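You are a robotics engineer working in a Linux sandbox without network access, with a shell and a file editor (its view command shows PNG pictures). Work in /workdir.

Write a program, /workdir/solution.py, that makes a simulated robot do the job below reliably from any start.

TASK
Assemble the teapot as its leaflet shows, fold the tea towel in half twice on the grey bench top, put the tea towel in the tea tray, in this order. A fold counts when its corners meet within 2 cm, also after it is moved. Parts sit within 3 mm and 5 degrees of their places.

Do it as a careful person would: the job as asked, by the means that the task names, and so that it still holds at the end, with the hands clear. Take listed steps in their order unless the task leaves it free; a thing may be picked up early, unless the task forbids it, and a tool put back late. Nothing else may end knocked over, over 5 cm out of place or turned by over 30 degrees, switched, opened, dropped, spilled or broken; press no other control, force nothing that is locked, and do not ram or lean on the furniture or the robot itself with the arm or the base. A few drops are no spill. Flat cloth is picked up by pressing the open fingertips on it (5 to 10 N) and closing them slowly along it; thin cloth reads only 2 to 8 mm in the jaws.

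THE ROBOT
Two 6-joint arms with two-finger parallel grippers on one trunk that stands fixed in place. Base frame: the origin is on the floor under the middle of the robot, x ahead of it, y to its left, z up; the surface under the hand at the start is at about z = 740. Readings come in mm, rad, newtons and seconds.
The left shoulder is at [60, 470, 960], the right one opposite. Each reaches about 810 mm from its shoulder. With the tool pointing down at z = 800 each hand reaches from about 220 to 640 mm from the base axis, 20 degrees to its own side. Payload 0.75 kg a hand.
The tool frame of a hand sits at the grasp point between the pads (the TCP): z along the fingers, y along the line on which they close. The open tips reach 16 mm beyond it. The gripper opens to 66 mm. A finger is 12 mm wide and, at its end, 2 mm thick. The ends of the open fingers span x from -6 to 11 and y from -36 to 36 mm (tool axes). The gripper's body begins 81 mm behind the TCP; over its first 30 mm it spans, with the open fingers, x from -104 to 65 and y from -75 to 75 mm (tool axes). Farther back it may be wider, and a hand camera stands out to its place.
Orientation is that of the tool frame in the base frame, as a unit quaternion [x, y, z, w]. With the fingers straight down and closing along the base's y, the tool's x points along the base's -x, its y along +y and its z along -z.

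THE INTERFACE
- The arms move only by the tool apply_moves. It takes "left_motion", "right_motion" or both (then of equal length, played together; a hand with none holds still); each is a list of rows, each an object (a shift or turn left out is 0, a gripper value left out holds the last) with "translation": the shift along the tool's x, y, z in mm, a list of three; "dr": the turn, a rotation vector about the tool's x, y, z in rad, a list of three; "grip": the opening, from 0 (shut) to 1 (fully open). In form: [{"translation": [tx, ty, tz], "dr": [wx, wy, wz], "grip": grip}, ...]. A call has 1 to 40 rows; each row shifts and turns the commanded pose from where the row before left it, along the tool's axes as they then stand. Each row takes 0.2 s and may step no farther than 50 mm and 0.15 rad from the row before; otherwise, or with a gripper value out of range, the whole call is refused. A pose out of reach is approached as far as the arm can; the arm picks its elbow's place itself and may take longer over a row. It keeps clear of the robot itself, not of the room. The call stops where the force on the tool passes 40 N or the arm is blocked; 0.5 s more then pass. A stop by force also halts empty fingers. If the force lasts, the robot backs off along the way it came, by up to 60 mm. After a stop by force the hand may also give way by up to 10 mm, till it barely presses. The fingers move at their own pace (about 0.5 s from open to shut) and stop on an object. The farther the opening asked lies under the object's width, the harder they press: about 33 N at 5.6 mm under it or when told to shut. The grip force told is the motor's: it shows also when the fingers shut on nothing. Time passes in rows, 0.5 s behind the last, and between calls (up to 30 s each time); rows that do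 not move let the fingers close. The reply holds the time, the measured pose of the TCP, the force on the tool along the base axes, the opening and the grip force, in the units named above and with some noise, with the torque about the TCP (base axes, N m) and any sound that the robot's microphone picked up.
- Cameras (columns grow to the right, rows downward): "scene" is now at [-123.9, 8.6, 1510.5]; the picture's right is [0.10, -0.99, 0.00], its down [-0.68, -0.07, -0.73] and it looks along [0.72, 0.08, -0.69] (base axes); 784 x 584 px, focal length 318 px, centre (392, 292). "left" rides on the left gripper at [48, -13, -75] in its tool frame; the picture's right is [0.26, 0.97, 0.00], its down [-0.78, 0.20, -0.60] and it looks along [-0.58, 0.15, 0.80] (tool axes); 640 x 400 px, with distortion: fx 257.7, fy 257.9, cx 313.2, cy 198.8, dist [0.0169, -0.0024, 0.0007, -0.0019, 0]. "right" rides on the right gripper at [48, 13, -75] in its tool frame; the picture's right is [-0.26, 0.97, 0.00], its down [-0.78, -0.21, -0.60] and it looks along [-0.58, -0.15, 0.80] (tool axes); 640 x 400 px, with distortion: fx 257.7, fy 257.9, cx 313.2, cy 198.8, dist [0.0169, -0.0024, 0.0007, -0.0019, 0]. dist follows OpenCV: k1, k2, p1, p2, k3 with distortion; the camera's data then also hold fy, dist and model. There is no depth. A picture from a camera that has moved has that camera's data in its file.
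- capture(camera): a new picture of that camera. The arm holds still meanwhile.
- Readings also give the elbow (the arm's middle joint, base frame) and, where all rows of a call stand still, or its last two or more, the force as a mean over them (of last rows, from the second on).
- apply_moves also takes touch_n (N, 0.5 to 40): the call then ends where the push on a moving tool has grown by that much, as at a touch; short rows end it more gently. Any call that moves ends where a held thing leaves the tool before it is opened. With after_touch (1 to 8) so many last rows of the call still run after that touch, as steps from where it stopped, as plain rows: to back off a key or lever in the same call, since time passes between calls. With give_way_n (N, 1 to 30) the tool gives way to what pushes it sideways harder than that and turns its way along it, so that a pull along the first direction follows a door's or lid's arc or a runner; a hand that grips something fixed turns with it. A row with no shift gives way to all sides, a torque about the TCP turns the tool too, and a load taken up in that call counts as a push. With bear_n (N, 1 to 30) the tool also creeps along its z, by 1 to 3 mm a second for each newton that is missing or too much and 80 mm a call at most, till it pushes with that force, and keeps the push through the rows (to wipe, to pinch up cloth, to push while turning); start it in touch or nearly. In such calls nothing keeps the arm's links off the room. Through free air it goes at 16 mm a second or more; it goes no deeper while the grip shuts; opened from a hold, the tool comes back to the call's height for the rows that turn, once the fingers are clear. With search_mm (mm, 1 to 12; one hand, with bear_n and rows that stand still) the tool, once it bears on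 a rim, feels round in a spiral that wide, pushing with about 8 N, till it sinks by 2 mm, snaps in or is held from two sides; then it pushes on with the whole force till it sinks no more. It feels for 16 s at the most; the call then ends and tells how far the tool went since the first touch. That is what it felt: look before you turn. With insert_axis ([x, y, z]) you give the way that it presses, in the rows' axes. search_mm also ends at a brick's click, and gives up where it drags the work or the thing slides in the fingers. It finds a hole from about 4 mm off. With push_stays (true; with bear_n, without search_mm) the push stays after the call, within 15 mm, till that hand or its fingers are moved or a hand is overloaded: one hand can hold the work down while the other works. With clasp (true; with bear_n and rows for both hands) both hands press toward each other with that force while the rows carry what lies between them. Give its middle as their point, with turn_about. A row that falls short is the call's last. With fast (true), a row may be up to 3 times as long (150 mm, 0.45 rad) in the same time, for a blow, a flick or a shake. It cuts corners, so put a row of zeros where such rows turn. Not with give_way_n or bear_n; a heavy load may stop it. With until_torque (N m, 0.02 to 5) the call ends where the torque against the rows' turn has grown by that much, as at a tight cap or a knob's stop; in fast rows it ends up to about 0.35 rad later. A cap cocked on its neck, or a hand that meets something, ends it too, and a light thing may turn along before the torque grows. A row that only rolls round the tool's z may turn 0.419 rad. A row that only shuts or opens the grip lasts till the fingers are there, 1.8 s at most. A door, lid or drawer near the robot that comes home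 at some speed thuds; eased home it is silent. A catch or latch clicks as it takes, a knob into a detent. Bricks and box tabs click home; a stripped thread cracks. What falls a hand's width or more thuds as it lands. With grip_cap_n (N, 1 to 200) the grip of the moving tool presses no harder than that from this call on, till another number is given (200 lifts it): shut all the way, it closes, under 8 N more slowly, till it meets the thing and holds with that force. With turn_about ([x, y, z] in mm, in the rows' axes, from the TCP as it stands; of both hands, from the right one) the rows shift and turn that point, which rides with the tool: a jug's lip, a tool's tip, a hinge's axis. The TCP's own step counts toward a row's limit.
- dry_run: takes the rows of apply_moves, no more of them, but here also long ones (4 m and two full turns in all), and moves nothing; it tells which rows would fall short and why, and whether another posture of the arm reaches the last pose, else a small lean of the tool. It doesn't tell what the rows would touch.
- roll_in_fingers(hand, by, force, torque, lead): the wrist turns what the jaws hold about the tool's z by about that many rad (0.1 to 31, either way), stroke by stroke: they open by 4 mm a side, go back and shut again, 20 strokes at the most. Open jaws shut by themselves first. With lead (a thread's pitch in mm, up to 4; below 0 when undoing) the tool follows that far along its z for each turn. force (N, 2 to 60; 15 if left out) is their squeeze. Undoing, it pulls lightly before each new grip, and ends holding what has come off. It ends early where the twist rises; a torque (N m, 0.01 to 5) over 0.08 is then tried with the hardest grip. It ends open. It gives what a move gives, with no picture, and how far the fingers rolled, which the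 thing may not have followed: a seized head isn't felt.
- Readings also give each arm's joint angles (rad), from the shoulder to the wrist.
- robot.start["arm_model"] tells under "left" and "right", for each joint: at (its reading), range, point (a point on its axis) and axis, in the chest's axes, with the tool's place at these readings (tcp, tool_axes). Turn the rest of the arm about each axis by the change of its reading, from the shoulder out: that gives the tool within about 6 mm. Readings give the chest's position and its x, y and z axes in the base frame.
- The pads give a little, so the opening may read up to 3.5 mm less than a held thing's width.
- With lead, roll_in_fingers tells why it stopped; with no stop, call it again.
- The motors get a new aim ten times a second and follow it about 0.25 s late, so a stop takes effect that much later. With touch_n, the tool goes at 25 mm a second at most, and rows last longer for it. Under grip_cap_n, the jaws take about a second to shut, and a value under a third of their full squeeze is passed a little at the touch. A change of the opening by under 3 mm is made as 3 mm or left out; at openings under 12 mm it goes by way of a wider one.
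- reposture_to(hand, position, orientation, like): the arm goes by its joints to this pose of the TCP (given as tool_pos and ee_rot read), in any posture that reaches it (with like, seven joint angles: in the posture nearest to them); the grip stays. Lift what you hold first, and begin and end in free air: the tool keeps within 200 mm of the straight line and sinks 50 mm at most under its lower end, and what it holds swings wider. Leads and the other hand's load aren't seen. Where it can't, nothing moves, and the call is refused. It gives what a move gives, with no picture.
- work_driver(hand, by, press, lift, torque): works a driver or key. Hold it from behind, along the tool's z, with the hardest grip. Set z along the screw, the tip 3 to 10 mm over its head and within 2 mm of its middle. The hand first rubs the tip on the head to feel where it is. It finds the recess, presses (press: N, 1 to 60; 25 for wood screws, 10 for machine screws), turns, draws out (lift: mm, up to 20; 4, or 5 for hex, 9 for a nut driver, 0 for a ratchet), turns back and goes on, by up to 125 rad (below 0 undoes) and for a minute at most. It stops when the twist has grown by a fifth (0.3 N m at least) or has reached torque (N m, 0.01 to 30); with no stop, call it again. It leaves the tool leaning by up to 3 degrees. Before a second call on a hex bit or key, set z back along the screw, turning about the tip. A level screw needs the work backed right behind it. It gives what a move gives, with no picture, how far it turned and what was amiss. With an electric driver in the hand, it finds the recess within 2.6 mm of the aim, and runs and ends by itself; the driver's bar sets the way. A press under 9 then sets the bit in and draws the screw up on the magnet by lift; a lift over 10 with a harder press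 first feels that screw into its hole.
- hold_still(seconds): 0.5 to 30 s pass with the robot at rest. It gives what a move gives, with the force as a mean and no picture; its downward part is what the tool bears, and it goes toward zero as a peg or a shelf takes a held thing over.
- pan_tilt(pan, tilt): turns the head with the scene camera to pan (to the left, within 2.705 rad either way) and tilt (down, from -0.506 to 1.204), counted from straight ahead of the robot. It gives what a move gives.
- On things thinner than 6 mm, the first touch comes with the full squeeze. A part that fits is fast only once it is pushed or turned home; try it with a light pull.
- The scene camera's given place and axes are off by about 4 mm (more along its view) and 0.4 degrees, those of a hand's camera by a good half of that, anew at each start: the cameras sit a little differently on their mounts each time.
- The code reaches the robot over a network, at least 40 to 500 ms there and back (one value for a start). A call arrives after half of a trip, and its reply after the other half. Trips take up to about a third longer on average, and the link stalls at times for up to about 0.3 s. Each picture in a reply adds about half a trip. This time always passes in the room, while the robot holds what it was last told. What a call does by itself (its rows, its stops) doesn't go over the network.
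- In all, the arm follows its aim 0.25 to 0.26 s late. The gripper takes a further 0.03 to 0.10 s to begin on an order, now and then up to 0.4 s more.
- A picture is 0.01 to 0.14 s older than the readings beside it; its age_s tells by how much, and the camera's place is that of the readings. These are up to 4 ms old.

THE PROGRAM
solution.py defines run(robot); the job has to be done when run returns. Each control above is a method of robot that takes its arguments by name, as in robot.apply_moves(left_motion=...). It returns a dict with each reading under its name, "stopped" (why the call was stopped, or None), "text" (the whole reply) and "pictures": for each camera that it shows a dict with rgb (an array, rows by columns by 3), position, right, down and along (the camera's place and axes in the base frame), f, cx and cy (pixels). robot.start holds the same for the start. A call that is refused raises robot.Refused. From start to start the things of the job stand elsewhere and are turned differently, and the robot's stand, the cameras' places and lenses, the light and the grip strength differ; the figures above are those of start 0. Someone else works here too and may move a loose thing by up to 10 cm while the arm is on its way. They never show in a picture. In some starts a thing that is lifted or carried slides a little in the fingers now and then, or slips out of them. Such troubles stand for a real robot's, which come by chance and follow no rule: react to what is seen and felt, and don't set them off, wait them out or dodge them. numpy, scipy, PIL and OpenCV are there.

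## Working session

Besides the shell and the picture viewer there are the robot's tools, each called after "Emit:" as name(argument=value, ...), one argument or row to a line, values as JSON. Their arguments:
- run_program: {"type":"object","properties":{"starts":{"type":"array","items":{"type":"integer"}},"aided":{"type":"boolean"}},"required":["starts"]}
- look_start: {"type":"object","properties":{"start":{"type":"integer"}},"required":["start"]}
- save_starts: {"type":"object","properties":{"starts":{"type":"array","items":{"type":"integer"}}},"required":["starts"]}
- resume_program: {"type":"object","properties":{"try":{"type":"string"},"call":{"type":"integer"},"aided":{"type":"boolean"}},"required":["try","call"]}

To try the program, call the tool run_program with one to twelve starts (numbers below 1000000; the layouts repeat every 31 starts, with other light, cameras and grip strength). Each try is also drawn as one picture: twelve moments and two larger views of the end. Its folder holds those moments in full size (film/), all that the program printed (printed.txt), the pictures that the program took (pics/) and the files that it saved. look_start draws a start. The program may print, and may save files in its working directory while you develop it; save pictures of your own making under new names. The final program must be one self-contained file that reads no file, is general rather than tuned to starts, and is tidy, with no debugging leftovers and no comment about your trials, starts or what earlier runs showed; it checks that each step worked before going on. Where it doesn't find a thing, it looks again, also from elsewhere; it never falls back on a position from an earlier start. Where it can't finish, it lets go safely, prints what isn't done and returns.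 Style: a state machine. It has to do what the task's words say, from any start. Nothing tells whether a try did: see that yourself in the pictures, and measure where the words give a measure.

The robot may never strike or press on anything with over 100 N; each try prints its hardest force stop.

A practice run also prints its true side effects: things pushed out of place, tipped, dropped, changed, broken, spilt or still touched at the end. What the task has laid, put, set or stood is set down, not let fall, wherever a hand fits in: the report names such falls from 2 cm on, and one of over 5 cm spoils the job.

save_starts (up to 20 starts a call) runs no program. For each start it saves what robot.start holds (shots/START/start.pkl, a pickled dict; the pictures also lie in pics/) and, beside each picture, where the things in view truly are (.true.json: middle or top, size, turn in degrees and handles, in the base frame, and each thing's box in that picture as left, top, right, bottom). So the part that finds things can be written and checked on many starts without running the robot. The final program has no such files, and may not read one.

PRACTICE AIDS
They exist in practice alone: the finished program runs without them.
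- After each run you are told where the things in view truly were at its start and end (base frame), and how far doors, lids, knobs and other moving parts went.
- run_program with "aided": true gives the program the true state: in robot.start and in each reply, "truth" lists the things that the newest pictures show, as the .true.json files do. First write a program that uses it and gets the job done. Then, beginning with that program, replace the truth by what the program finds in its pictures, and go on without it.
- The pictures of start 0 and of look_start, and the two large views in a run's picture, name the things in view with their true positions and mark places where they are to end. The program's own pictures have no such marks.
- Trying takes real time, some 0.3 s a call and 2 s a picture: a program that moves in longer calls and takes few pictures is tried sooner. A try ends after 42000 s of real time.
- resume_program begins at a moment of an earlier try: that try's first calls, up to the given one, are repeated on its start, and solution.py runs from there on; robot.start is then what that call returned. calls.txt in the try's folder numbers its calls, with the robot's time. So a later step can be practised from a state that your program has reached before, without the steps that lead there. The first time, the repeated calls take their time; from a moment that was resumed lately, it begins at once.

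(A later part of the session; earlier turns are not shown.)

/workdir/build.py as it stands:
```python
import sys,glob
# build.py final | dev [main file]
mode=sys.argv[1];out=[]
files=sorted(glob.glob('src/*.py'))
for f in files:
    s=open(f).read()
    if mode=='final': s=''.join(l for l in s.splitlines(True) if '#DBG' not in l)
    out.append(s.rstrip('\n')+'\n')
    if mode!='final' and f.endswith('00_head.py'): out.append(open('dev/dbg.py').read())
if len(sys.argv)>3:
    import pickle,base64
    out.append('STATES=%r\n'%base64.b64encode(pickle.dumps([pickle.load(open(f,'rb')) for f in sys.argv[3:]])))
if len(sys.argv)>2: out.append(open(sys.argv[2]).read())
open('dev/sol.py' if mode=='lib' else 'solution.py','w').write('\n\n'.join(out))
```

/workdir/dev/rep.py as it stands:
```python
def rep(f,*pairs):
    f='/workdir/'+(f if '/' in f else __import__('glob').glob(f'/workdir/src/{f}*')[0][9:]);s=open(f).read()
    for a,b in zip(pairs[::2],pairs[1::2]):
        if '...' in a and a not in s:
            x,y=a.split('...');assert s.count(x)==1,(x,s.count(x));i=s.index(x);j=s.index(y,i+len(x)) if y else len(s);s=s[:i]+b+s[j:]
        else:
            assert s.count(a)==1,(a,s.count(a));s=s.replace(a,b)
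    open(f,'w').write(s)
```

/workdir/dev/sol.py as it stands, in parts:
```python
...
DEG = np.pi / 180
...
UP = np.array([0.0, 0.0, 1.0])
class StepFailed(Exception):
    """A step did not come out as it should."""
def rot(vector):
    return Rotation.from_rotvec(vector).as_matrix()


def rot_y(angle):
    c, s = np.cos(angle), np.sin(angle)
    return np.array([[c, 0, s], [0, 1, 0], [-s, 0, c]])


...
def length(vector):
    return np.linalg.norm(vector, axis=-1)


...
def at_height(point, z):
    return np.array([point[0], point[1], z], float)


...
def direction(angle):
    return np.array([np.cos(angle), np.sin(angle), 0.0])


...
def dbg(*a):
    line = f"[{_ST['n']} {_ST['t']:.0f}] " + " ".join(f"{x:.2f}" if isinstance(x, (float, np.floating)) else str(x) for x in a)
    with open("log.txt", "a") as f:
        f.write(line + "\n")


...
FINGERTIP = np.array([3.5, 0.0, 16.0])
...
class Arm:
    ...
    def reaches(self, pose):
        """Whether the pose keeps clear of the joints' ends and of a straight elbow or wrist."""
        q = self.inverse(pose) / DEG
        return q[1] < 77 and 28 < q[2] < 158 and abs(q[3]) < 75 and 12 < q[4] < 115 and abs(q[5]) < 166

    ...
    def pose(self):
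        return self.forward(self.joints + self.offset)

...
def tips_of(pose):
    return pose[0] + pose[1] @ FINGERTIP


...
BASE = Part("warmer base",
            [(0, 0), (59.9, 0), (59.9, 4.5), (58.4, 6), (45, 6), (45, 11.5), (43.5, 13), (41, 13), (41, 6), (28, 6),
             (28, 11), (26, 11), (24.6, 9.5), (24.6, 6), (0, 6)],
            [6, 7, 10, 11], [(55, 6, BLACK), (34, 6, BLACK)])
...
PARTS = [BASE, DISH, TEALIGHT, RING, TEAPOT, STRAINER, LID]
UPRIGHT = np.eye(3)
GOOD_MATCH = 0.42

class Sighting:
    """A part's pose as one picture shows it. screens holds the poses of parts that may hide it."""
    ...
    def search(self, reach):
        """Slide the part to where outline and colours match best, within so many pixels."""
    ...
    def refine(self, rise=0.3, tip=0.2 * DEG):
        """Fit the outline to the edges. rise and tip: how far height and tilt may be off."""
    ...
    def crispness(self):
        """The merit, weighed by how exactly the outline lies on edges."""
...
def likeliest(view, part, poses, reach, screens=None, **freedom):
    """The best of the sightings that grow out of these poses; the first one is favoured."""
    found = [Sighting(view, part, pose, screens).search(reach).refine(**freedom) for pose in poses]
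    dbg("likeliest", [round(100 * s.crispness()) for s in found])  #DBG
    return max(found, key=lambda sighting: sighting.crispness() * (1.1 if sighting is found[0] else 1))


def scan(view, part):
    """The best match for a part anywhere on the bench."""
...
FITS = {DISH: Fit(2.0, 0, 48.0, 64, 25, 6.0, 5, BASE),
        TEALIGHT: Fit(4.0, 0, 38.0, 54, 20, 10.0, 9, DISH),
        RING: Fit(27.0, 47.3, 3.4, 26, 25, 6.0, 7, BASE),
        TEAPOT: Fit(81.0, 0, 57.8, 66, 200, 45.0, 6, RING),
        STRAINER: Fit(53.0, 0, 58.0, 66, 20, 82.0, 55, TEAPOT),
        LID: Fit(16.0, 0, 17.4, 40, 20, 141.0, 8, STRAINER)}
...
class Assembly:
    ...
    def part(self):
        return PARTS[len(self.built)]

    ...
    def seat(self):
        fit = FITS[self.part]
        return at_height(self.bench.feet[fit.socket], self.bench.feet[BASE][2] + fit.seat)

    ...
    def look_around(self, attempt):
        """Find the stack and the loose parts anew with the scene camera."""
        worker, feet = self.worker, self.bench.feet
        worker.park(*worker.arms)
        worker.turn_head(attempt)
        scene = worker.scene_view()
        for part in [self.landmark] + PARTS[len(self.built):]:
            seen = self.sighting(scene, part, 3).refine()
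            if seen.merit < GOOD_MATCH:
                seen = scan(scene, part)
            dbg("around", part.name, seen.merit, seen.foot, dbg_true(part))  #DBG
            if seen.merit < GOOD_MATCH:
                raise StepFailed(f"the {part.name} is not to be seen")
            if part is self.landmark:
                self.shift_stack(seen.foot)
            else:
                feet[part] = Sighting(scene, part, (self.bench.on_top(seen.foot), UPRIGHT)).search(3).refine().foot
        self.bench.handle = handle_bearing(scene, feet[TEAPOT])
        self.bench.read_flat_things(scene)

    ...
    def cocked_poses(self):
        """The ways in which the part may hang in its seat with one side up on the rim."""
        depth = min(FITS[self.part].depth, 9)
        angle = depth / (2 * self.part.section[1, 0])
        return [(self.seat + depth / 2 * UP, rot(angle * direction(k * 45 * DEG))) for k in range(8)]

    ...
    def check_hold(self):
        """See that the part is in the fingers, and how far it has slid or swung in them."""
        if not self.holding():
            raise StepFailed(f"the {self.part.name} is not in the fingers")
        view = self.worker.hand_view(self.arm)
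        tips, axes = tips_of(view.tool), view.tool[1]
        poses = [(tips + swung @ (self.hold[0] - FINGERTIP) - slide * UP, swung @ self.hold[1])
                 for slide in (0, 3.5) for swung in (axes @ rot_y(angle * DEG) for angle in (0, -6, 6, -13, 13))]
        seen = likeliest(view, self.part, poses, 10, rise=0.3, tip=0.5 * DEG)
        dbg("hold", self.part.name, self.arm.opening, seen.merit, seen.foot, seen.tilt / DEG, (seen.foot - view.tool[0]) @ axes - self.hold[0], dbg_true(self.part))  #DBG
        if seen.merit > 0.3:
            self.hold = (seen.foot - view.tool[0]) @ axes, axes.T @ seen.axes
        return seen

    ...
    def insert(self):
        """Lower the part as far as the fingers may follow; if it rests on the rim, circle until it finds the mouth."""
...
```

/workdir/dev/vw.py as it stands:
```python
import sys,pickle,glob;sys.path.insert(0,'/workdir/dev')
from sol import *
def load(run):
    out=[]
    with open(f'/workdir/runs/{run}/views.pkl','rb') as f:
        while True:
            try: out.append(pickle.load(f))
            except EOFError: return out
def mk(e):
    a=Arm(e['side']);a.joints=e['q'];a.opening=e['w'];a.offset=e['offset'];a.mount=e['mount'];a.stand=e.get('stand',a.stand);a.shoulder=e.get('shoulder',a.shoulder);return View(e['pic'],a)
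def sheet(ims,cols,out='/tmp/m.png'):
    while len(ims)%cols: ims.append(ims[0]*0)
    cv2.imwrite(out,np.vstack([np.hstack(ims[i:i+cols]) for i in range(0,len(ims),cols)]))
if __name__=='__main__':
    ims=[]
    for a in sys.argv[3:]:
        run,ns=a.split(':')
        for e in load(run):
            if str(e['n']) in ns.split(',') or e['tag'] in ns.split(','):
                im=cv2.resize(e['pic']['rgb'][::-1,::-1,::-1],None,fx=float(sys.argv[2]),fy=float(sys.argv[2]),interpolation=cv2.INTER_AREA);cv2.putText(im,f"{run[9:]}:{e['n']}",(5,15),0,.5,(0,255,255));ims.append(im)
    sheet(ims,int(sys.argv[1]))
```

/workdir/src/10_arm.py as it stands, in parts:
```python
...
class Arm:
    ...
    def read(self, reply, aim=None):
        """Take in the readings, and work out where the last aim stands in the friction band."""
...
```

Emit:
run_program(
  starts=[19,27,3,11,4,25],
  aided=true,
)

```text
start 19: the program ran to its end; ended at 634 s after 317 calls; force stops 0; side effects: none; picture: runs/014_start19/film.png
truly, at the start (base frame, mm): teapot warmer base middle [499.0, 242.0, 746.0], turned -80.0 degrees; candle dish middle [614.0, -101.0, 746.0], turned -106.0 degrees; tealight middle [628.0, -295.0, 748.0], turned -111.0 degrees; warmer ring middle [637.0, 284.0, 762.0], turned 87.0 degrees; enamel teapot middle [319.0, 336.0, 786.0], turned -93.0 degrees; tea strainer middle [518.0, 369.0, 773.0], turned 123.0 degrees; teapot lid middle [753.0, -448.0, 756.0], turned 83.0 degrees; tea towel middle [435.0, -49.0, 741.0], its own corners [[286.0, -254.0, 742.0], [568.0, -256.0, 741.0], [577.0, 147.0, 741.0], [295.0, 149.0, 744.0]], 100% lying open; grey bench top top [600.0, -50.0, 740.0], turned -90.0 degrees; tray top [410.0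, -398.0, 746.0], turned -109.0 degrees; tea tray middle [410.0, -398.0, 749.0], turned -109.0 degrees
truly, at the end (base frame, mm): teapot warmer base middle [499.0, 242.0, 746.0], turned -80.0 degrees; warmer ring middle [500.0, 242.0, 768.0], turned 36.0 degrees; enamel teapot middle [502.0, 242.0, 831.0], turned -119.0 degrees; tea strainer middle [502.0, 242.0, 855.0], turned 165.0 degrees; teapot lid middle [503.0, 242.0, 897.0], turned 168.0 degrees; tea towel middle [437.0, -49.0, 741.0], its own corners [[290.0, -253.0, 742.0], [568.0, -256.0, 741.0], [579.0, 146.0, 741.0], [297.0, 149.0, 744.0]], 100% lying open; grey bench top top [600.0, -50.0, 740.0], turned -90.0 degrees; tray top [410.0, -398.0, 746.0], turned -109.0 degrees; tea tray middle [410.0, -398.0, 749.0], turned -109.0 degrees

start 27: the program ran to its end; ended at 667 s after 323 calls; force stops 0; side effects: none; picture: runs/014_start27/film.png
truly, at the start (base frame, mm): teapot warmer base middle [485.0, 259.0, 746.0], turned -88.0 degrees; candle dish middle [695.0, -423.0, 746.0], turned -178.0 degrees; tealight middle [621.0, -415.0, 748.0], turned 20.0 degrees; warmer ring middle [618.0, 305.0, 762.0], turned 88.0 degrees; enamel teapot middle [316.0, 340.0, 786.0], turned -85.0 degrees; tea strainer middle [460.0, 461.0, 773.0], turned 160.0 degrees; teapot lid middle [722.0, -278.0, 756.0], turned -74.0 degrees; tea towel middle [448.0, -65.0, 741.0], its own corners [[300.0, -268.0, 748.0], [579.0, -265.0, 760.0], [590.0, 130.0, 741.0], [309.0, 132.0, 743.0]], 100% lying open; grey bench top top [600.0, -50.0, 740.0], turned -90.0 degrees; tray top [420.0, -364.0, 746.0], turned -88.0 degrees; tea tray middle [420.0, -364.0, 749.0], turned -88.0 degrees
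truly, at the end (base frame, mm): teapot warmer base middle [485.0, 259.0, 746.0], turned -88.0 degrees; warmer ring middle [484.0, 259.0, 768.0], turned 65.0 degrees; enamel teapot middle [485.0, 260.0, 831.0], turned -121.0 degrees; tea strainer middle [486.0, 260.0, 855.0], turned 135.0 degrees; teapot lid middle [486.0, 260.0, 897.0], turned -4.0 degrees; tea towel middle [448.0, -65.0, 741.0], its own corners [[300.0, -268.0, 741.0], [579.0, -268.0, 753.0], [589.0, 130.0, 741.0], [309.0, 130.0, 743.0]], 100% lying open; grey bench top top [600.0, -50.0, 740.0], turned -90.0 degrees; tray top [420.0, -364.0, 746.0], turned -88.0 degrees

start 3: the program ran to its end; ended at 672 s after 327 calls; force stops 0; side effects: none; picture: runs/014_start3/film.png
truly, at the start (base frame, mm): teapot warmer base middle [469.0, 262.0, 746.0], turned -93.0 degrees; candle dish middle [584.0, -47.0, 746.0], turned 97.0 degrees; tealight middle [566.0, -428.0, 748.0], turned -140.0 degrees; warmer ring middle [552.0, 451.0, 762.0], turned 77.0 degrees; enamel teapot middle [294.0, 294.0, 786.0], turned -110.0 degrees; tea strainer middle [593.0, 237.0, 773.0], turned 23.0 degrees; teapot lid middle [448.0, -572.0, 756.0], turned 2.0 degrees; tea towel middle [402.0, -69.0, 741.0], its own corners [[241.0, -263.0, 741.0], [521.0, -284.0, 741.0], [556.0, 117.0, 741.0], [276.0, 137.0, 743.0]], 100% lying open; grey bench top top [550.0, -50.0, 740.0], turned -90.0 degrees; tray top [339.0, -379.0, 746.0], turned -92.0 degrees; tea tray middle [339.0, -379.0, 749.0], turned -92.0 degrees
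truly, at the end (base frame, mm): teapot warmer base middle [469.0, 262.0, 746.0], turned -93.0 degrees; warmer ring middle [469.0, 262.0, 768.0], turned 52.0 degrees; enamel teapot middle [469.0, 263.0, 831.0], turned -120.0 degrees; tea strainer middle [469.0, 263.0, 855.0], turned 20.0 degrees; teapot lid middle [469.0, 263.0, 897.0], turned 97.0 degrees; tea towel middle [403.0, -70.0, 741.0], its own corners [[241.0, -263.0, 741.0], [522.0, -285.0, 741.0], [556.0, 116.0, 741.0], [275.0, 134.0, 743.0]], 100% lying open; grey bench top top [550.0, -50.0, 740.0], turned -90.0 degrees; tray top [339.0, -379.0, 746.0], turned -92.0 degrees; tea tray middle [339.0, -379.0, 749.0], turned -92.0 degrees; notched panel middle [460.0, 975.0, 865.0], turned -90.0 degrees

start 11: the program ran to its end; ended at 597 s after 302 calls; force stops 0; side effects: none; picture: runs/014_start11/film.png
truly, at the start (base frame, mm): teapot warmer base middle [525.0, 490.0, 746.0], turned -65.0 degrees; candle dish middle [544.0, -56.0, 746.0], turned -173.0 degrees; tealight middle [623.0, 127.0, 748.0], turned 75.0 degrees; warmer ring middle [615.0, 712.0, 762.0], turned 11.0 degrees; enamel teapot middle [253.0, 528.0, 786.0], turned 76.0 degrees; tea strainer middle [481.0, 635.0, 773.0], turned 27.0 degrees; teapot lid middle [471.0, -335.0, 756.0], turned -98.0 degrees; tea towel middle [385.0, 201.0, 741.0], its own corners [[236.0, -4.0, 742.0], [518.0, -6.0, 741.0], [527.0, 397.0, 741.0], [245.0, 399.0, 744.0]], 100% lying open; grey bench top top [550.0, 200.0, 740.0], turned -90.0 degrees; tray top [335.0, -148.0, 746.0], turned -92.0 degrees; tea tray middle [335.0, -148.0, 749.0], turned -92.0 degrees; teapot leaflet middle [779.0, 401.0, 873.0], turned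 -81.0 degrees
truly, at the end (base frame, mm): teapot warmer base middle [525.0, 490.0, 746.0], turned -65.0 degrees; warmer ring middle [525.0, 490.0, 768.0], turned -37.0 degrees; enamel teapot middle [524.0, 491.0, 831.0], turned -120.0 degrees; tea strainer middle [481.0, 635.0, 773.0], turned 27.0 degrees; teapot lid middle [471.0, -335.0, 756.0], turned -98.0 degrees; tea towel middle [388.0, 197.0, 741.0], its own corners [[242.0, -7.0, 741.0], [519.0, -8.0, 741.0], [529.0, 393.0, 741.0], [248.0, 394.0, 744.0]], 100% lying open; grey bench top top [550.0, 200.0, 740.0], turned -90.0 degrees; tray top [335.0, -148.0, 746.0], turned -92.0 degrees

start 4: the program ran to its end; ended at 681 s after 324 calls; force stops 0; side effects: none; picture: runs/014_start4/film.png
truly, at the start (base frame, mm): teapot warmer base middle [432.0, 190.0, 746.0], turned -89.0 degrees; candle dish middle [567.0, -164.0, 746.0], turned 29.0 degrees; tealight middle [715.0, -225.0, 748.0], turned 146.0 degrees; warmer ring middle [574.0, 328.0, 762.0], turned -117.0 degrees; enamel teapot middle [272.0, 297.0, 786.0], turned -99.0 degrees; tea strainer middle [425.0, 456.0, 773.0], turned 54.0 degrees; teapot lid middle [606.0, -516.0, 756.0], turned 13.0 degrees; tea towel middle [353.0, -102.0, 741.0], its own corners [[182.0, -288.0, 741.0], [462.0, -322.0, 741.0], [516.0, 77.0, 741.0], [237.0, 110.0, 744.0]], 100% lying open; grey bench top top [550.0, -100.0, 740.0], turned -90.0 degrees; tray top [334.0, -459.0, 746.0], turned -93.0 degrees; tea tray middle [334.0, -459.0, 749.0], turned -93.0 degrees
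truly, at the end (base frame, mm): teapot warmer base middle [432.0, 190.0, 746.0], turned -89.0 degrees; warmer ring middle [432.0, 190.0, 768.0], turned -138.0 degrees; enamel teapot middle [431.0, 191.0, 831.0], turned -119.0 degrees; tea strainer middle [431.0, 190.0, 855.0], turned 19.0 degrees; teapot lid middle [432.0, 190.0, 897.0], turned 107.0 degrees; tea towel middle [353.0, -101.0, 741.0], its own corners [[181.0, -286.0, 741.0], [460.0, -322.0, 741.0], [517.0, 77.0, 741.0], [237.0, 111.0, 743.0]], 100% lying open; grey bench top top [550.0, -100.0, 740.0], turned -90.0 degrees; tray top [334.0, -459.0, 746.0], turned -93.0 degrees; tea tray middle [334.0, -459.0, 749.0], turned -93.0 degrees; notched panel middle [460.0, 925.0, 865.0], turned -90.0 degrees; bulb holder middle [260.0, 940.0, 752.0], turned -90.0 degrees; notched panel middle [460.0, 975.0, 865.0], turned -90.0 degrees

start 25: the program ran to its end; ended at 649 s after 349 calls; force stops 0; side effects: none; picture: runs/014_start25/film.png
truly, at the start (base frame, mm): teapot warmer base middle [428.0, 413.0, 746.0], turned -87.0 degrees; candle dish middle [589.0, -254.0, 746.0], turned -119.0 degrees; tealight middle [590.0, -155.0, 748.0], turned 68.0 degrees; warmer ring middle [579.0, 463.0, 762.0], turned 78.0 degrees; enamel teapot middle [278.0, 435.0, 786.0], turned -85.0 degrees; tea strainer middle [454.0, 564.0, 773.0], turned -144.0 degrees; teapot lid middle [713.0, -420.0, 756.0], turned 56.0 degrees; tea towel middle [439.0, 104.0, 741.0], its own corners [[289.0, -99.0, 741.0], [570.0, -104.0, 741.0], [582.0, 299.0, 741.0], [301.0, 303.0, 743.0]], 100% lying open; grey bench top top [550.0, 100.0, 740.0], turned -90.0 degrees; tray top [373.0, -267.0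, 746.0], turned -100.0 degrees; teapot leaflet middle [766.0, 300.0, 873.0], turned -88.0 degrees
truly, at the end (base frame, mm): teapot warmer base middle [428.0, 413.0, 746.0], turned -87.0 degrees; warmer ring middle [427.0, 413.0, 768.0], turned 71.0 degrees; enamel teapot middle [428.0, 414.0, 831.0], turned -90.0 degrees; tea strainer middle [428.0, 414.0, 855.0], turned 149.0 degrees; teapot lid middle [429.0, 414.0, 897.0], turned 152.0 degrees; tea towel middle [439.0, 103.0, 741.0], its own corners [[289.0, -97.0, 741.0], [570.0, -104.0, 741.0], [582.0, 297.0, 741.0], [302.0, 301.0, 744.0]], 100% lying open; grey bench top top [550.0, 100.0, 740.0], turned -90.0 degrees; tray top [373.0, -267.0, 746.0], turned -100.0 degrees
```

```bash
cd /workdir; for s in 19 27 3 11 4 25; do echo == $s; grep -E "SEATED|FAILED|TEXT|circled" runs/014_start$s/log.txt | sed 's/TRUE \[[^]]*\] z \[[^]]*\] tilt [0-9]*$//; s/\.0\([],]\)/\1/g' | cut -c1-150; done
```

```text
== 19
[135 297] SEATED candle dish 0.90 [ 0.1 -0.3  0. ] 0.03 TRUE [500, 242, 753] z [746, 759] tilt 0 
[182 389] SEATED tealight 0.96 [-0.1  1.2  0.1] 0.04 TRUE [499, 243, 758] z [750, 766] tilt 0 
[210 433] SEATED warmer ring 0.66 [-0.3 -1.4 -0.1] 0.03 TRUE [500, 242, 768] z [746, 791] tilt 0 
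[234 472] SEATED teapot 0.79 [ 1.  -0.2 -0.1] 0.11 TRUE [501, 242, 831] z [785, 877] tilt 0 
[255 512] circled [-0.5 -0.3  6.2] [0.1 0.1 8.8]
[267 531] SEATED strainer 0.63 [ 1.  -0.4  0. ] 0.01 TRUE [502, 242, 855] z [822, 889] tilt 0 
[315 628] SEATED lid 0.80 [1.4 0.2 0.1] 0.02 TRUE [503, 242, 897] z [881, 913] tilt 0 
== 27
[143 316] SEATED candle dish 0.81 [ 0.1 -0.1  0.1] 0.03 TRUE [486, 259, 753] z [746, 759] tilt 0 
[190 412] SEATED tealight 0.97 [-0.1  0.5 -0. ] 0.02 TRUE [485, 260, 758] z [750, 766] tilt 0 
[216 457] SEATED warmer ring 0.68 [-1.   0.2 -0.1] 0.03 TRUE [484, 259, 768] z [746, 791] tilt 0 
[238 500] circled [ 0.9  0.6 -0.3] [ 3.6 -2.   2.8]
[243 507] SEATED teapot 0.85 [ 0.9 -0.6 -0.1] 0.10 TRUE [485, 260, 831] z [785, 877] tilt 0 
[270 555] SEATED strainer 0.61 [-0.1  0.4  0. ] 0.01 TRUE [485, 259, 855] z [822, 889] tilt 0 
[321 661] SEATED lid 0.85 [0.4 0.9 0.1] 0.02 TRUE [486, 260, 897] z [881, 913] tilt 0 
== 3
[150 326] SEATED candle dish 0.89 [ 0.1 -0.1  0. ] 0.02 TRUE [470, 262, 753] z [746, 759] tilt 0 
[196 421] SEATED tealight 0.95 [ 0.9 -0.7 -0. ] 0.03 TRUE [470, 261, 758] z [750, 766] tilt 0 
[222 467] SEATED warmer ring 0.67 [-0.3 -0.7 -0.1] 0.02 TRUE [469, 262, 768] z [746, 791] tilt 0 
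[243 508] circled [ 1.1 -0.4  0.1] [ 1.  -1.2 -3.4]
[248 514] SEATED teapot 0.85 [ 0.3  0.2 -0.1] 0.08 TRUE [469, 263, 831] z [785, 877] tilt 0 
[277 566] SEATED strainer 0.65 [-0.6  0.6  0. ] 0.01 TRUE [469, 263, 855] z [822, 889] tilt 0 
[325 666] SEATED lid 0.82 [ 0.7 -0.5  0.1] 0.01 TRUE [469, 263, 897] z [881, 913] tilt 0 
== 11
[8 28] TEXT ["left hand out of reach, approached as far as the arm can: row 2 (row 2: the arm would meet the robot's body; short by 14.0 mm and 0.07 r
[10 29] TEXT ["left hand out of reach, approached as far as the arm can: row 2 (row 2: the arm would meet the robot's body; short by 29.0 mm and 0.105
[157 330] SEATED candle dish 0.78 [ 0.2 -0.2  0.1] 0.04 TRUE [526, 490, 753] z [746, 759] tilt 0 
[183 382] circled [ 0.8 -0.2  0.5] [0.6 0.5 6.4]
[189 391] SEATED tealight 0.79 [ 0.9 -2.   4.6] 13.56 TRUE [523, 490, 764] z [749, 778] tilt 20 
[215 434] SEATED tealight 0.86 [0.6 0.  0.1] 0.04 TRUE [526, 490, 758] z [750, 766] tilt 0 
[240 479] SEATED warmer ring 0.67 [-0.3 -0.1 -0.2] 0.04 TRUE [525, 490, 768] z [746, 791] tilt 0 
[265 527] SEATED teapot 0.86 [ 0.1  0.3 -0.1] 0.08 TRUE [524, 491, 831] z [785, 877] tilt 0 
[268 535] FAILED the strainer is not where it was
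[274 546] FAILED the strainer is not where it was
[280 557] FAILED the strainer is not where it was
[286 568] FAILED the strainer is not where it was
[292 579] FAILED the strainer is not where it was
[298 590] FAILED the strainer is not where it was
== 4
[143 322] SEATED candle dish 0.90 [-0.  -0.1  0.1] 0.04 TRUE [431, 190, 753] z [746, 759] tilt 0 
[190 422] SEATED tealight 0.93 [-0.8 -0.   0.1] 0.04 TRUE [431, 190, 758] z [750, 766] tilt 0 
[215 467] SEATED warmer ring 0.65 [ 0.8  0.2 -0.1] 0.03 TRUE [432, 190, 768] z [746, 791] tilt 0 
[234 505] circled [-0.5  0.9  0.7] [ 2.1 -2.  -3. ]
[239 512] SEATED teapot 0.78 [-1.4  0.6 -0. ] 0.05 TRUE [431, 191, 831] z [785, 877] tilt 0 
[268 564] SEATED strainer 0.63 [-0.   0.1  0.1] 0.01 TRUE [431, 191, 855] z [822, 889] tilt 0 
[322 676] SEATED lid 0.76 [ 0.7 -0.3  0.1] 0.03 TRUE [432, 190, 897] z [881, 913] tilt 0 
== 25
[8 24] TEXT ["left hand out of reach, approached as far as the arm can: row 2 (row 2: the arm would meet the robot's body; short by 7.0 mm and 0.035 r
[10 25] TEXT ["left hand out of reach, approached as far as the arm can: row 2 (row 2: the arm would meet the robot's body; short by 22.0 mm and 0.105
[148 292] SEATED candle dish 0.89 [1.3 0.5 0.1] 0.03 TRUE [428, 413, 753] z [746, 759] tilt 0 
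[152 304] FAILED the tealight is not where it was
[200 397] circled [ 1.7  0.7 -0.2] [ 0.2 -0.4  3.4]
[205 403] SEATED tealight 0.95 [1.  1.6 0. ] 0.02 TRUE [429, 414, 758] z [750, 766] tilt 0 
[231 448] circled [ 2.3 -0.1  0.6] [ 2.5 -0.6  1. ]
[236 454] SEATED warmer ring 0.61 [-0.8 -1.2 -0.2] 0.06 TRUE [427, 413, 768] z [746, 791] tilt 0 
[264 496] SEATED teapot 0.83 [ 1.2 -0.2 -0.1] 0.06 TRUE [428, 413, 831] z [785, 877] tilt 0 
[290 539] SEATED strainer 0.63 [0.2 0.6 0.1] 0.03 TRUE [428, 414, 855] z [822, 889] tilt 0 
[347 645] SEATED lid 0.71 [0.3 0.3 0.2] 0.03 TRUE [429, 414, 897] z [881, 913] tilt 0 
```

```bash
cd /workdir && grep -E "^\[(26[5-9]|27[0-4]|17[5-9]|18[0-9]) " runs/014_start11/log.txt | cut -c1-170 | grep -v -E "towel|tray|leaflet"; grep -E "^\[(24[0-9]|25[0-9]|26[0-4]) " runs/014_start19/log.txt | cut -c1-170; for f in runs/014_start11/pics/00[1-9]_left.json runs/014_start11/pics/01[0-4]_left.json; do python -c "
import json,sys;p=json.load(open('$f'));p=p.get('camera_data',p);print(p['position'],p['along'])"; done; cd dev; python vw.py 3 .8 014_start11:268,179,189
```

```text
[176 365] likeliest [17, 13, 12, 6, 5, 5, 8, 20, 7, 7]
[176 365] hold tealight 36.10 0.44 [499.3 495.4 807. ] 5.27 [0.3 0.3 4.1] TRUE [494.0, 496.0, 822.0] z [814.0, 830.0] tilt 1
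[176 365] stack? 0.70 0.89 [ 0.  -0.6 -0.1]
[178 368] likeliest [22, 17, 10, 10, 3, 12, 9, 12, 6, 3]
[178 368] hold tealight 36.10 0.48 [524.5 488.  779.3] 0.27 [-0.1 -0.1  0. ] TRUE [517.0, 490.0, 794.0] z [783.0, 804.0] tilt 6
[182 376] lowered [ 0.2 -0.5  2.6] 2 [0.1 0.1 1.7]
[183 382] circled [ 0.8 -0.2  0.5] [0.6 0.5 6.4]
[189 391] likeliest [12, 12, 9, 13, 33, 14, 12, 18, 17, 19]
[189 391] seen tealight 0.79 [526.2 487.6 754.6] 13.56 TRUE [523.0, 490.0, 764.0] z [749.0, 778.0] tilt 20
[189 391] SEATED tealight 0.79 [ 0.9 -2.   4.6] 13.56 TRUE [523.0, 490.0, 764.0] z [749.0, 778.0] tilt 20 TRUE [526.0, 490.0, 753.0] z [746.0, 759.0] tilt 0
[189 391] plan tealight left None [(2, 0), (3, 0)]
[265 527] likeliest [63, 12, 17, 17, 15, 12, 14, 13, 13, 13]
[265 527] seen teapot 0.86 [524.3 489.8 784.9] 0.08 TRUE [524.0, 491.0, 831.0] z [785.0, 877.0] tilt 0
[265 527] SEATED teapot 0.86 [ 0.1  0.3 -0.1] 0.08 TRUE [524.0, 491.0, 831.0] z [785.0, 877.0] tilt 0 TRUE [525.0, 490.0, 768.0] z [746.0, 791.0] tilt 0
[265 527] plan strainer left None [(21, 0), (3, 0)]
[268 535] likeliest [12]
[268 535] seen strainer 0.36 [480.  634.3 740.1] 0.02 TRUE [481.0, 635.0, 773.0] z [740.0, 807.0] tilt 0
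[268 535] FAILED the strainer is not where it was
[271 540] around teapot 0.71 [520.8 487.4 785. ] TRUE [524.0, 491.0, 831.0] z [785.0, 877.0] tilt 0
[271 540] around strainer 0.64 [480.1 633.  740. ] TRUE [481.0, 635.0, 773.0] z [740.0, 807.0] tilt 0
[271 540] around lid 0.72 [ 469.8 -336.3  740. ] TRUE [471.0, -335.0, 756.0] z [740.0, 772.0] tilt 0
[271 540] plan strainer left None [(21, 0), (2, 0)]
[274 546] likeliest [12]
[274 546] seen strainer 0.38 [480.  634.7 740.1] 0.03 TRUE [481.0, 635.0, 773.0] z [740.0, 807.0] tilt 0
[274 546] FAILED the strainer is not where it was
[247 492] likeliest [16, 9, 10, 7, 6, 6, 10, 9, 12, 2]
[247 492] hold strainer 56.50 0.47 [517.8 370.  753.7] 0.10 [ 0.3  0.  -0. ] TRUE [517.0, 369.0, 787.0] z [754.0, 821.0] tilt 0
[249 497] likeliest [21, 8, 9, 11, 9, 16, 13, 11, 12, 7]
[249 497] hold strainer 56.20 0.56 [471.1 257.8 927.9] 0.32 [ 1.3  0.  -0.1] TRUE [471.0, 257.0, 959.0] z [926.0, 993.0] tilt 0
[249 497] stack? 0.80 1.00 [-0.4  0.5 -0. ]
[251 500] likeliest [13, 9, 16, 10, 13, 11, 12, 8, 9, 9]
[251 500] hold strainer 56.20 0.57 [496.1 244.5 900.2] 5.73 [ 5.9 -0.1 -0.9] TRUE [502.0, 241.0, 931.0] z [897.0, 965.0] tilt 0
[254 507] lowered [ 2.1 -1.5  7.2] 48 [-1.3  1.1 13.3]
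[255 512] circled [-0.5 -0.3  6.2] [0.1 0.1 8.8]
[257 514] likeliest [12, 17, 11, 11, 3, 5, 11, 6, 13, 5]
[257 514] hold strainer 56.20 0.55 [503.4 242.7 880.1] 5.51 [-6.  0.  1.] TRUE [501.0, 243.0, 912.0] z [874.0, 949.0] tilt 7
[261 522] lowered [-0.2 -0.9  0.3] 48 [ 0.8 -0.3  1.6]
[118.9, 351.1, 1011.5] [0.3608, 0.6823, -0.6359]
[114.4, 356.9, 1011.2] [0.384, 0.6763, -0.6286]
[114.4, 356.9, 1011.2] [0.384, 0.6763, -0.6286]
```

View /tmp/m.png

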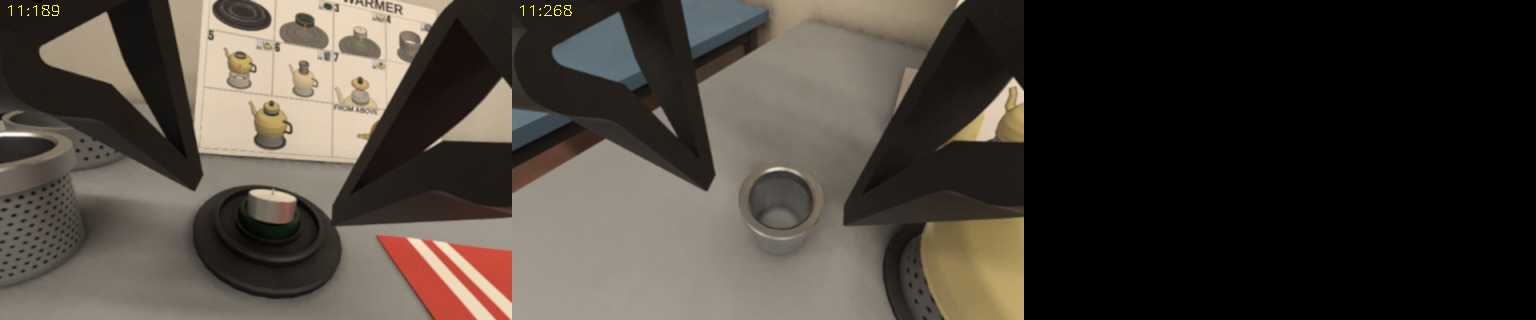

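```bash
cd /workdir && cat > dev/hold_s.py <<'EOF'
import re,glob,sys,numpy as np
np.set_printoptions(precision=1,suppress=True)
H={'dish':13,'tealight':16,'ring':45,'teapot':92,'strainer':67,'lid':32}
for f in sorted(glob.glob(f'/workdir/runs/{sys.argv[1]}*/log.txt')):
    L=open(f).read().split('\n')
    for i,l in enumerate(L):
        if '] hold ' in l and 'TRUE' in l:
            A=[np.array(x.replace(',',' ').split(),float) for x in re.findall(r'\[([^\]]*)\]',l)];k=[k for k in H if k+' ' in l][0]
            e=A[1]-A[3]+[0,0,H[k]/2];t=float(l.split(']')[2].split()[0]);tt=int(l.split()[-1])
            if np.abs(e).max()>2.6 or abs(t-tt)>3 or np.abs(A[2]).max()>2.5: print(f[23:-8],int(A[0][0]),k,'err',e,'chg',A[2],t,tt,L[i-1].split('likeliest')[-1])
EOF
python dev/hold_s.py 014; cd dev; python vw.py 3 .8 014_start11:160,174,176,178 014_start19:251,257;  grep -E "^\[(15[7-9]|16[0-9]|17[0-4]) " ../runs/014_start11/log.txt | tail -5|cut -c1-150
```

```text
11 146 dish err [ 2.6  0.5 -0.5] chg [0.7 0.1 0.1] 0.4 0  [35, 18, 20, 11, 13, 18, 21, 21, 18, 10]
11 174 tealight err [ 3.9  0.1 -4.1] chg [-2.8  0.9  5.1] 1.08 1  [15, 15, 6, 4, 3, 17, 10, 10, 6, 8]
11 176 tealight err [ 5.3 -0.6 -7. ] chg [0.3 0.3 4.1] 5.27 1  [17, 13, 12, 6, 5, 5, 8, 20, 7, 7]
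11 178 tealight err [ 7.5 -2.  -6.7] chg [-0.1 -0.1  0. ] 0.27 6  [22, 17, 10, 10, 3, 12, 9, 12, 6, 3]
11 201 tealight err [ 0.4 -0.1 -0.6] chg [-1.5  0.3 -0.1] 12.8 19  [8, 10, 10, 22, 20, 9, 8, 11, 17, 13]
11 203 tealight err [-2.  -0.5  1.6] chg [-2.5 -0.8  3.2] 12.59 12  [28, 32, 25, 31, 17, 18, 37, 32, 35, 41]
19 128 dish err [-0.4  0.6  1. ] chg [0.3 0.1 0. ] 5.7 0  [21, 21, 23, 13, 14, 17, 23, 12, 23, 12]
19 152 tealight err [-2.6  0.5 -0.1] chg [-0.   0.1  0. ] 0.34 1  [33, 13, 9, 10, 8, 16, 16, 7, 6, 5]
19 199 ring err [ 0.1 -0.7 -3.7] chg [-3.  -0.4  3.5] 0.44 1  [3, 7, 4, 3, 3, 13, 9, 4, 2, 2]
19 201 ring err [ 0.9 -0.7 -3.1] chg [ 0.6  0.5 -0.1] 0.37 1  [15, 2, 4, 5, 2, 9, 2, 1, 3, 2]
19 203 ring err [ 0.2  0.6 -2.8] chg [ 0.2  0.2 -0.1] 0.19 1  [15, 7, 6, 6, 4, 5, 9, 4, 4, 4]
19 251 strainer err [-5.9  3.5  2.7] chg [ 5.9 -0.1 -0.9] 5.73 0  [13, 9, 16, 10, 13, 11, 12, 8, 9, 9]
19 257 strainer err [ 2.4 -0.3  1.6] chg [-6.  0.  1.] 5.51 7  [12, 17, 11, 11, 3, 5, 11, 6, 13, 5]
25 223 ring err [0.2 2.6 0.3] chg [-0.1  0.9  3.4] 5.6 2  [8, 3, 10, 3, 3, 10, 4, 18, 5, 4]
25 225 ring err [2.8 1.6 0.3] chg [-0.4 -0.4  0. ] 0.1 4  [18, 9, 6, 5, 3, 3, 11, 5, 4, 2]
27 286 lid err [-2.7 -0.9  0.1] chg [ 0.  -0.  -0.1] 0.71 1  [61, 29, 35, 15, 5, 14, 8, 15, 7, 6]
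3 135 dish err [ 3.3 -1.3 -0.3] chg [0.8 0.1 0. ] 0.47 0  [57, 16, 22, 8, 15, 15, 19, 23, 17, 8]
3 164 tealight err [-0.2  0.7 -1.7] chg [ 0.2 -0.1  3.5] 0.3 1  [15, 11, 8, 9, 6, 27, 16, 6, 10, 5]
3 183 tealight err [ 3.2 -1.3  0.1] chg [0.3 0.5 0. ] 0.48 1  [41, 30, 17, 16, 7, 15, 22, 11, 10, 8]
3 210 ring err [ 2.1  0.1 -0.1] chg [-0.   0.1  3.5] 0.42 1  [7, 7, 4, 7, 4, 22, 6, 7, 6, 4]
3 290 lid err [-0.6  0.  -0.2] chg [ 2.3  0.  -0.3] 5.9 0  [39, 22, 43, 12, 25, 14, 14, 17, 13, 19]
3 292 lid err [-0.6  0.1 -0.5] chg [-0. -0. -0.] 0.52 6  [43, 27, 24, 20, 13, 16, 11, 16, 15, 12]
3 311 lid err [ 2.7 -0.1 -0.1] chg [ 0.1 -0.  -0.1] 0.38 1  [46, 25, 32, 13, 15, 14, 18, 21, 10, 28]
3 313 lid err [ 2.2 -1.6  3.7] chg [-0.8  0.   3.5] 6.5 1  [5, 7, 9, 13, 4, 12, 14, 14, 13, 3]
3 315 lid err [ 0.1 -0.4  1.1] chg [0.9 0.1 3.3] 5.57 6  [19, 18, 14, 10, 15, 20, 13, 39, 8, 16]
4 158 tealight err [0.2 3.4 0.1] chg [-0.1 -0.1  0.1] 0.13 0  [76, 20, 12, 7, 6, 10, 18, 21, 5, 1]
[157 330] plan tealight left None [(-31, 25), (-12, 25)]
[160 336] likeliest [41]
[160 336] seen tealight 0.79 [623.8 127.8 739.9] 0.07 TRUE [623.0, 127.0, 748.0] z [740.0, 756.0] tilt 0
[174 359] likeliest [15, 15, 6, 4, 3, 17, 10, 10, 6, 8]
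[174 359] hold tealight 36.10 0.47 [625.9 129.1 744.9] 1.08 [-2.8  0.9  5.1] TRUE [622.0, 129.0, 757.0] z [748.0, 765.0] tilt 1
```

View /tmp/m.png

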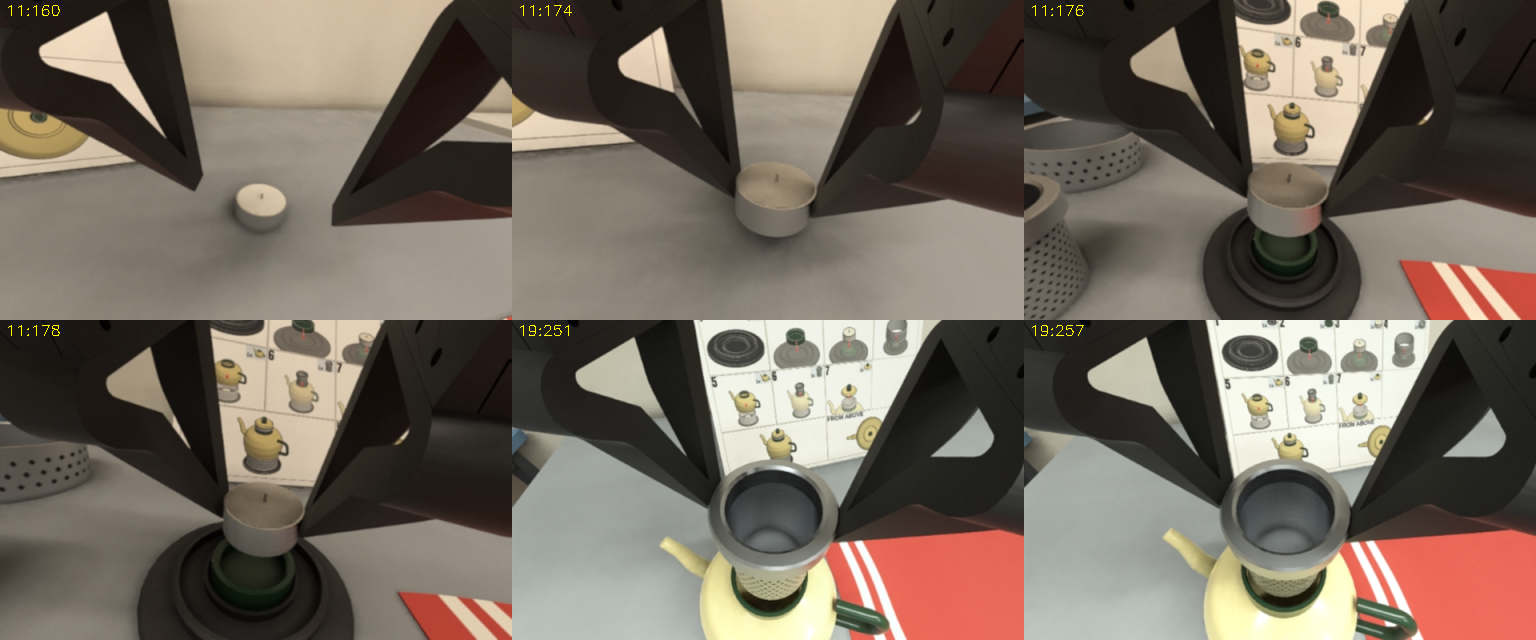

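```bash
cd /workdir && cat > /tmp/e.py <<'EOF'
import sys;sys.path.insert(0,'dev')
from rep import rep
rep('30','''def likeliest(...def scan(''','''def likeliest(view, part, guesses, reach, stray, screens=None):
    """The best sighting that grows out of these (pose, odds); stray is how far it may move from its guess."""
    def score(pose, odds):
        seen = Sighting(view, part, pose, screens).search(reach).refine(0.6, 0.5 * DEG)
        return (seen.crispness() + 0.04) * odds / (1 + (length(seen.foot - pose[0]) / stray) ** 2), seen

    scores = [score(*guess) for guess in guesses]
    dbg("likeliest", [round(100 * s[0]) for s in scores])  #DBG
    return max(scores, key=lambda scored: scored[0])[1]


def as_held(view, part, hold):
    """The part in the fingers, which may have slid down or swung since it lay there as in hold."""
    tips, axes = tips_of(view.tool), view.tool[1]
    guesses = [((tips + axes @ rot_y(swing * DEG) @ (hold[0] - FINGERTIP) - slide * UP, axes @ rot_y(swing * DEG) @ hold[1]),
                (0.7 if slide else 1) * (0.6 if swing else 1))
               for slide in (0, 2.5, 5, 8) for swing in (0, -6, 6, -13, 13)]
    return likeliest(view, part, guesses, 5, 3.0)


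''')
rep('75','''        tips, axes = tips_of(view.tool), view.tool[1]...        dbg("hold"''','''        seen, axes = as_held(view, self.part, self.hold), view.tool[1]
''','''        poses = [(foot, UPRIGHT)]...        dbg("seen"''','''        guesses = [((foot, UPRIGHT), 1)]
        if length((foot - self.seat)[:2]) < 20:
            guesses = [((self.seat, UPRIGHT), 1)] + [(pose, 0.9) for pose in self.unseated_poses()]
        seen = likeliest(view, self.part, guesses, reach, 25, self.bench.poses)
''','''    def cocked_poses(self):...    def find_part''','''    def unseated_poses(self):
        """The ways in which the part may rest on the rim of its seat: level, or with one side sunk in."""
        depth = min(FITS[self.part].depth, 9)
        angle = depth / (2 * self.part.section[1, 0])
        return [(self.seat + depth * UP, UPRIGHT),
                *((self.seat + depth / 2 * UP, rot(angle * direction(k * 45 * DEG))) for k in range(8))]

''','''        if seen.merit < GOOD_MATCH:
            raise StepFailed(f"the {self.part.name} is not where''','''        if seen.merit < (FAIR_MATCH if length(seen.foot - foot) < 8 else GOOD_MATCH):
            raise StepFailed(f"the {self.part.name} is not where''','if seen.merit > 0.3:','if seen.merit > FAIR_MATCH:',
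'''        return at_height(self.bench.feet[fit.socket], self.bench.feet[BASE][2] + fit.seat)''','''        # The play in the seat is used to keep the stack over the middle of the base.
        socket, base = self.bench.feet[fit.socket], self.bench.feet[BASE]
        off = at_height(socket - base, 0)
        return at_height(socket - off * min(0.8 / (length(off) + 1e-6), 1), base[2] + fit.seat)''')
rep('30','GOOD_MATCH = 0.42','GOOD_MATCH, FAIR_MATCH = 0.42, 0.27')
rep('10','28 < q[2] < 158 and','28 < q[2] < 158 and length((pose[0] - self.shoulder)[:2]) > 150 and')
EOF
python /tmp/e.py; python build.py lib; cat > dev/hold_t.py <<'EOF'
from fit_t import *
import sol;sol.dbg=lambda *a:globals().update(LAST=a)
ER=[]
for f in sorted(glob.glob(f'/workdir/runs/{sys.argv[1]}*/log.txt'))[int(sys.argv[2])::2]:
    E={e['n']:e for e in load(f.split('/')[-2])};hold=None
    for l in open(f):
        if '] seen ' in l: hold=None
        if '] hold ' in l:
            A=[np.array(x.replace(',',' ').split(),float) for x in re.findall(r'\[([^\]]*)\]',l)];p=[p for p in PARTS if 'hold '+p.name+' ' in l][0];v=mk(E[int(A[0][0])]);pt,ax=v.tool
            if hold is None: hold=(A[1]-pt)@ax-A[2],ax.T
            s=as_held(v,p,hold);chg=(s.foot-pt)@ax-hold[0];tt=int(l.split()[-1])
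            if s.merit>FAIR_MATCH: hold=(s.foot-pt)@ax,ax.T@s.axes
            e=s.foot+s.axes[:,2]*p.height/2-A[3];ER.append(e)
            if np.abs(e).max()>2.6 or abs(s.tilt/DEG-tt)>3 or np.abs(chg).max()>2 or s.merit<.3: print(f[23:-8],int(A[0][0]),v.arm.side,key(p),'err',e,'chg',chg,round(s.tilt/DEG),tt,round(s.merit,2),LAST[1][::5],max(LAST[1]))
print(np.mean(ER,0),np.std(ER,0))
EOF
cd dev; (python hold_t.py 014 0 > /tmp/k0 & python hold_t.py 014 1 > /tmp/k1; wait; cat /tmp/k0 /tmp/k1); head -c 600 ../runs/014_start11/log.txt; grep -h TEXT ../runs/014_start25/log.txt | cut -c1-400
```

```text
11 146 left dish err [ 2.7  0.3 -0.8] chg [0.5 0.1 0.4] 0 0 0.71 [43, 24, 10, 7] 43
11 201 left tealight err [-1.3 -0.2 -0.9] chg [-1.6  0.3 -0. ] 13 19 0.58 [9, 6, 7, 8] 14
11 203 left tealight err [-3.  -0.3  5.1] chg [-0.8 -0.5 -0.1] 1 12 0.74 [29, 14, 9, 9] 29
11 205 left tealight err [-3.3 -2.   4.6] chg [ 0.3 -0.9  0. ] 13 0 0.56 [28, 12, 5, 7] 28
25 223 left ring err [-0.2  1.2 -1.2] chg [ 0.1 -0.4  4.8] 0 2 0.43 [9, 8, 12, 8] 12
3 135 left dish err [ 3.2 -1.3 -0.3] chg [ 0.8  0.1 -0. ] 0 0 0.77 [57, 17, 7, 8] 57
3 164 right tealight err [-0.6  0.2 -0.7] chg [ 0.5 -0.   2.5] 0 1 0.58 [17, 24, 14, 5] 24
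3 183 left tealight err [ 3.3 -1.3 -0. ] chg [0.2 0.6 0.1] 0 1 0.68 [42, 19, 11, 8] 42
3 210 left ring err [ 1.4 -0.4 -1.7] chg [ 0.3 -0.5  5. ] 1 1 0.44 [11, 15, 16, 4] 16
3 311 left lid err [ 2.7 -0.2  0.1] chg [ 0.1 -0.  -0.3] 0 1 0.8 [56, 17, 6, 5] 56
3 313 left lid err [ 1.8 -0.8 -0.5] chg [-0.2  0.5  7.9] 1 1 0.58 [5, 5, 17, 21] 21
[ 0.4 -0.1 -0. ] [1.4 1.  1. ]
19 126 left dish err [ 1.   0.5 -0.5] chg [-0.3  0.   2.2] 1 0 0.77 [31, 33, 10, 11] 33
19 199 left ring err [-3.1 -1.2 -0.1] chg [ 2.6 -0.2 -0.2] 6 1 0.23 [5, 4, 5, 3] 5
19 201 left ring err [ 0.5  0.4 -2.3] chg [-1.7  0.5  2.5] 1 1 0.35 [8, 9, 5, 3] 9
19 249 left strainer err [0.7 0.5 0.2] chg [0.9 0.2 2.2] 0 0 0.64 [21, 22, 6, 13] 22
27 286 right lid err [-2.9 -1.   0.3] chg [ 0.   0.  -0.2] 1 1 0.77 [64, 5, 3, 2] 64
4 158 right tealight err [0.2 3.5 0.1] chg [-0.1 -0.1  0. ] 0 0 0.91 [68, 6, 1, 2] 68
[0.2 0.5 0. ] [1.1 0.8 0.6]
[5 13] towel [395.5 196.5 742. ] 88.60 0.56
[5 13] tray [ 337. -153.  754.] 86.80 0.46
[5 13] leaflet [761.7 389.4 872.5] 99.15 0.70
[8 28] TEXT ["left hand out of reach, approached as far as the arm can: row 2 (row 2: the arm would meet the robot's body; short by 14.0 mm and 0.07 rad)"]
[10 29] TEXT ["left hand out of reach, approached as far as the arm can: row 2 (row 2: the arm would meet the robot's body; short by 29.0 mm and 0.105 rad)"]
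[18 46] mount left [-0.1  0.6  0.6 -0.8  0.4 -0. ] 0.07
[31 78] mount right [-0.  -0.6 -2.2  0.8 -1.2  0.7] 0.05
[39 100] touch left [470.  60. 741.] [ 5[8 24] TEXT ["left hand out of reach, approached as far as the arm can: row 2 (row 2: the arm would meet the robot's body; short by 7.0 mm and 0.035 rad)"]
[10 25] TEXT ["left hand out of reach, approached as far as the arm can: row 2 (row 2: the arm would meet the robot's body; short by 22.0 mm and 0.105 rad)"]
```

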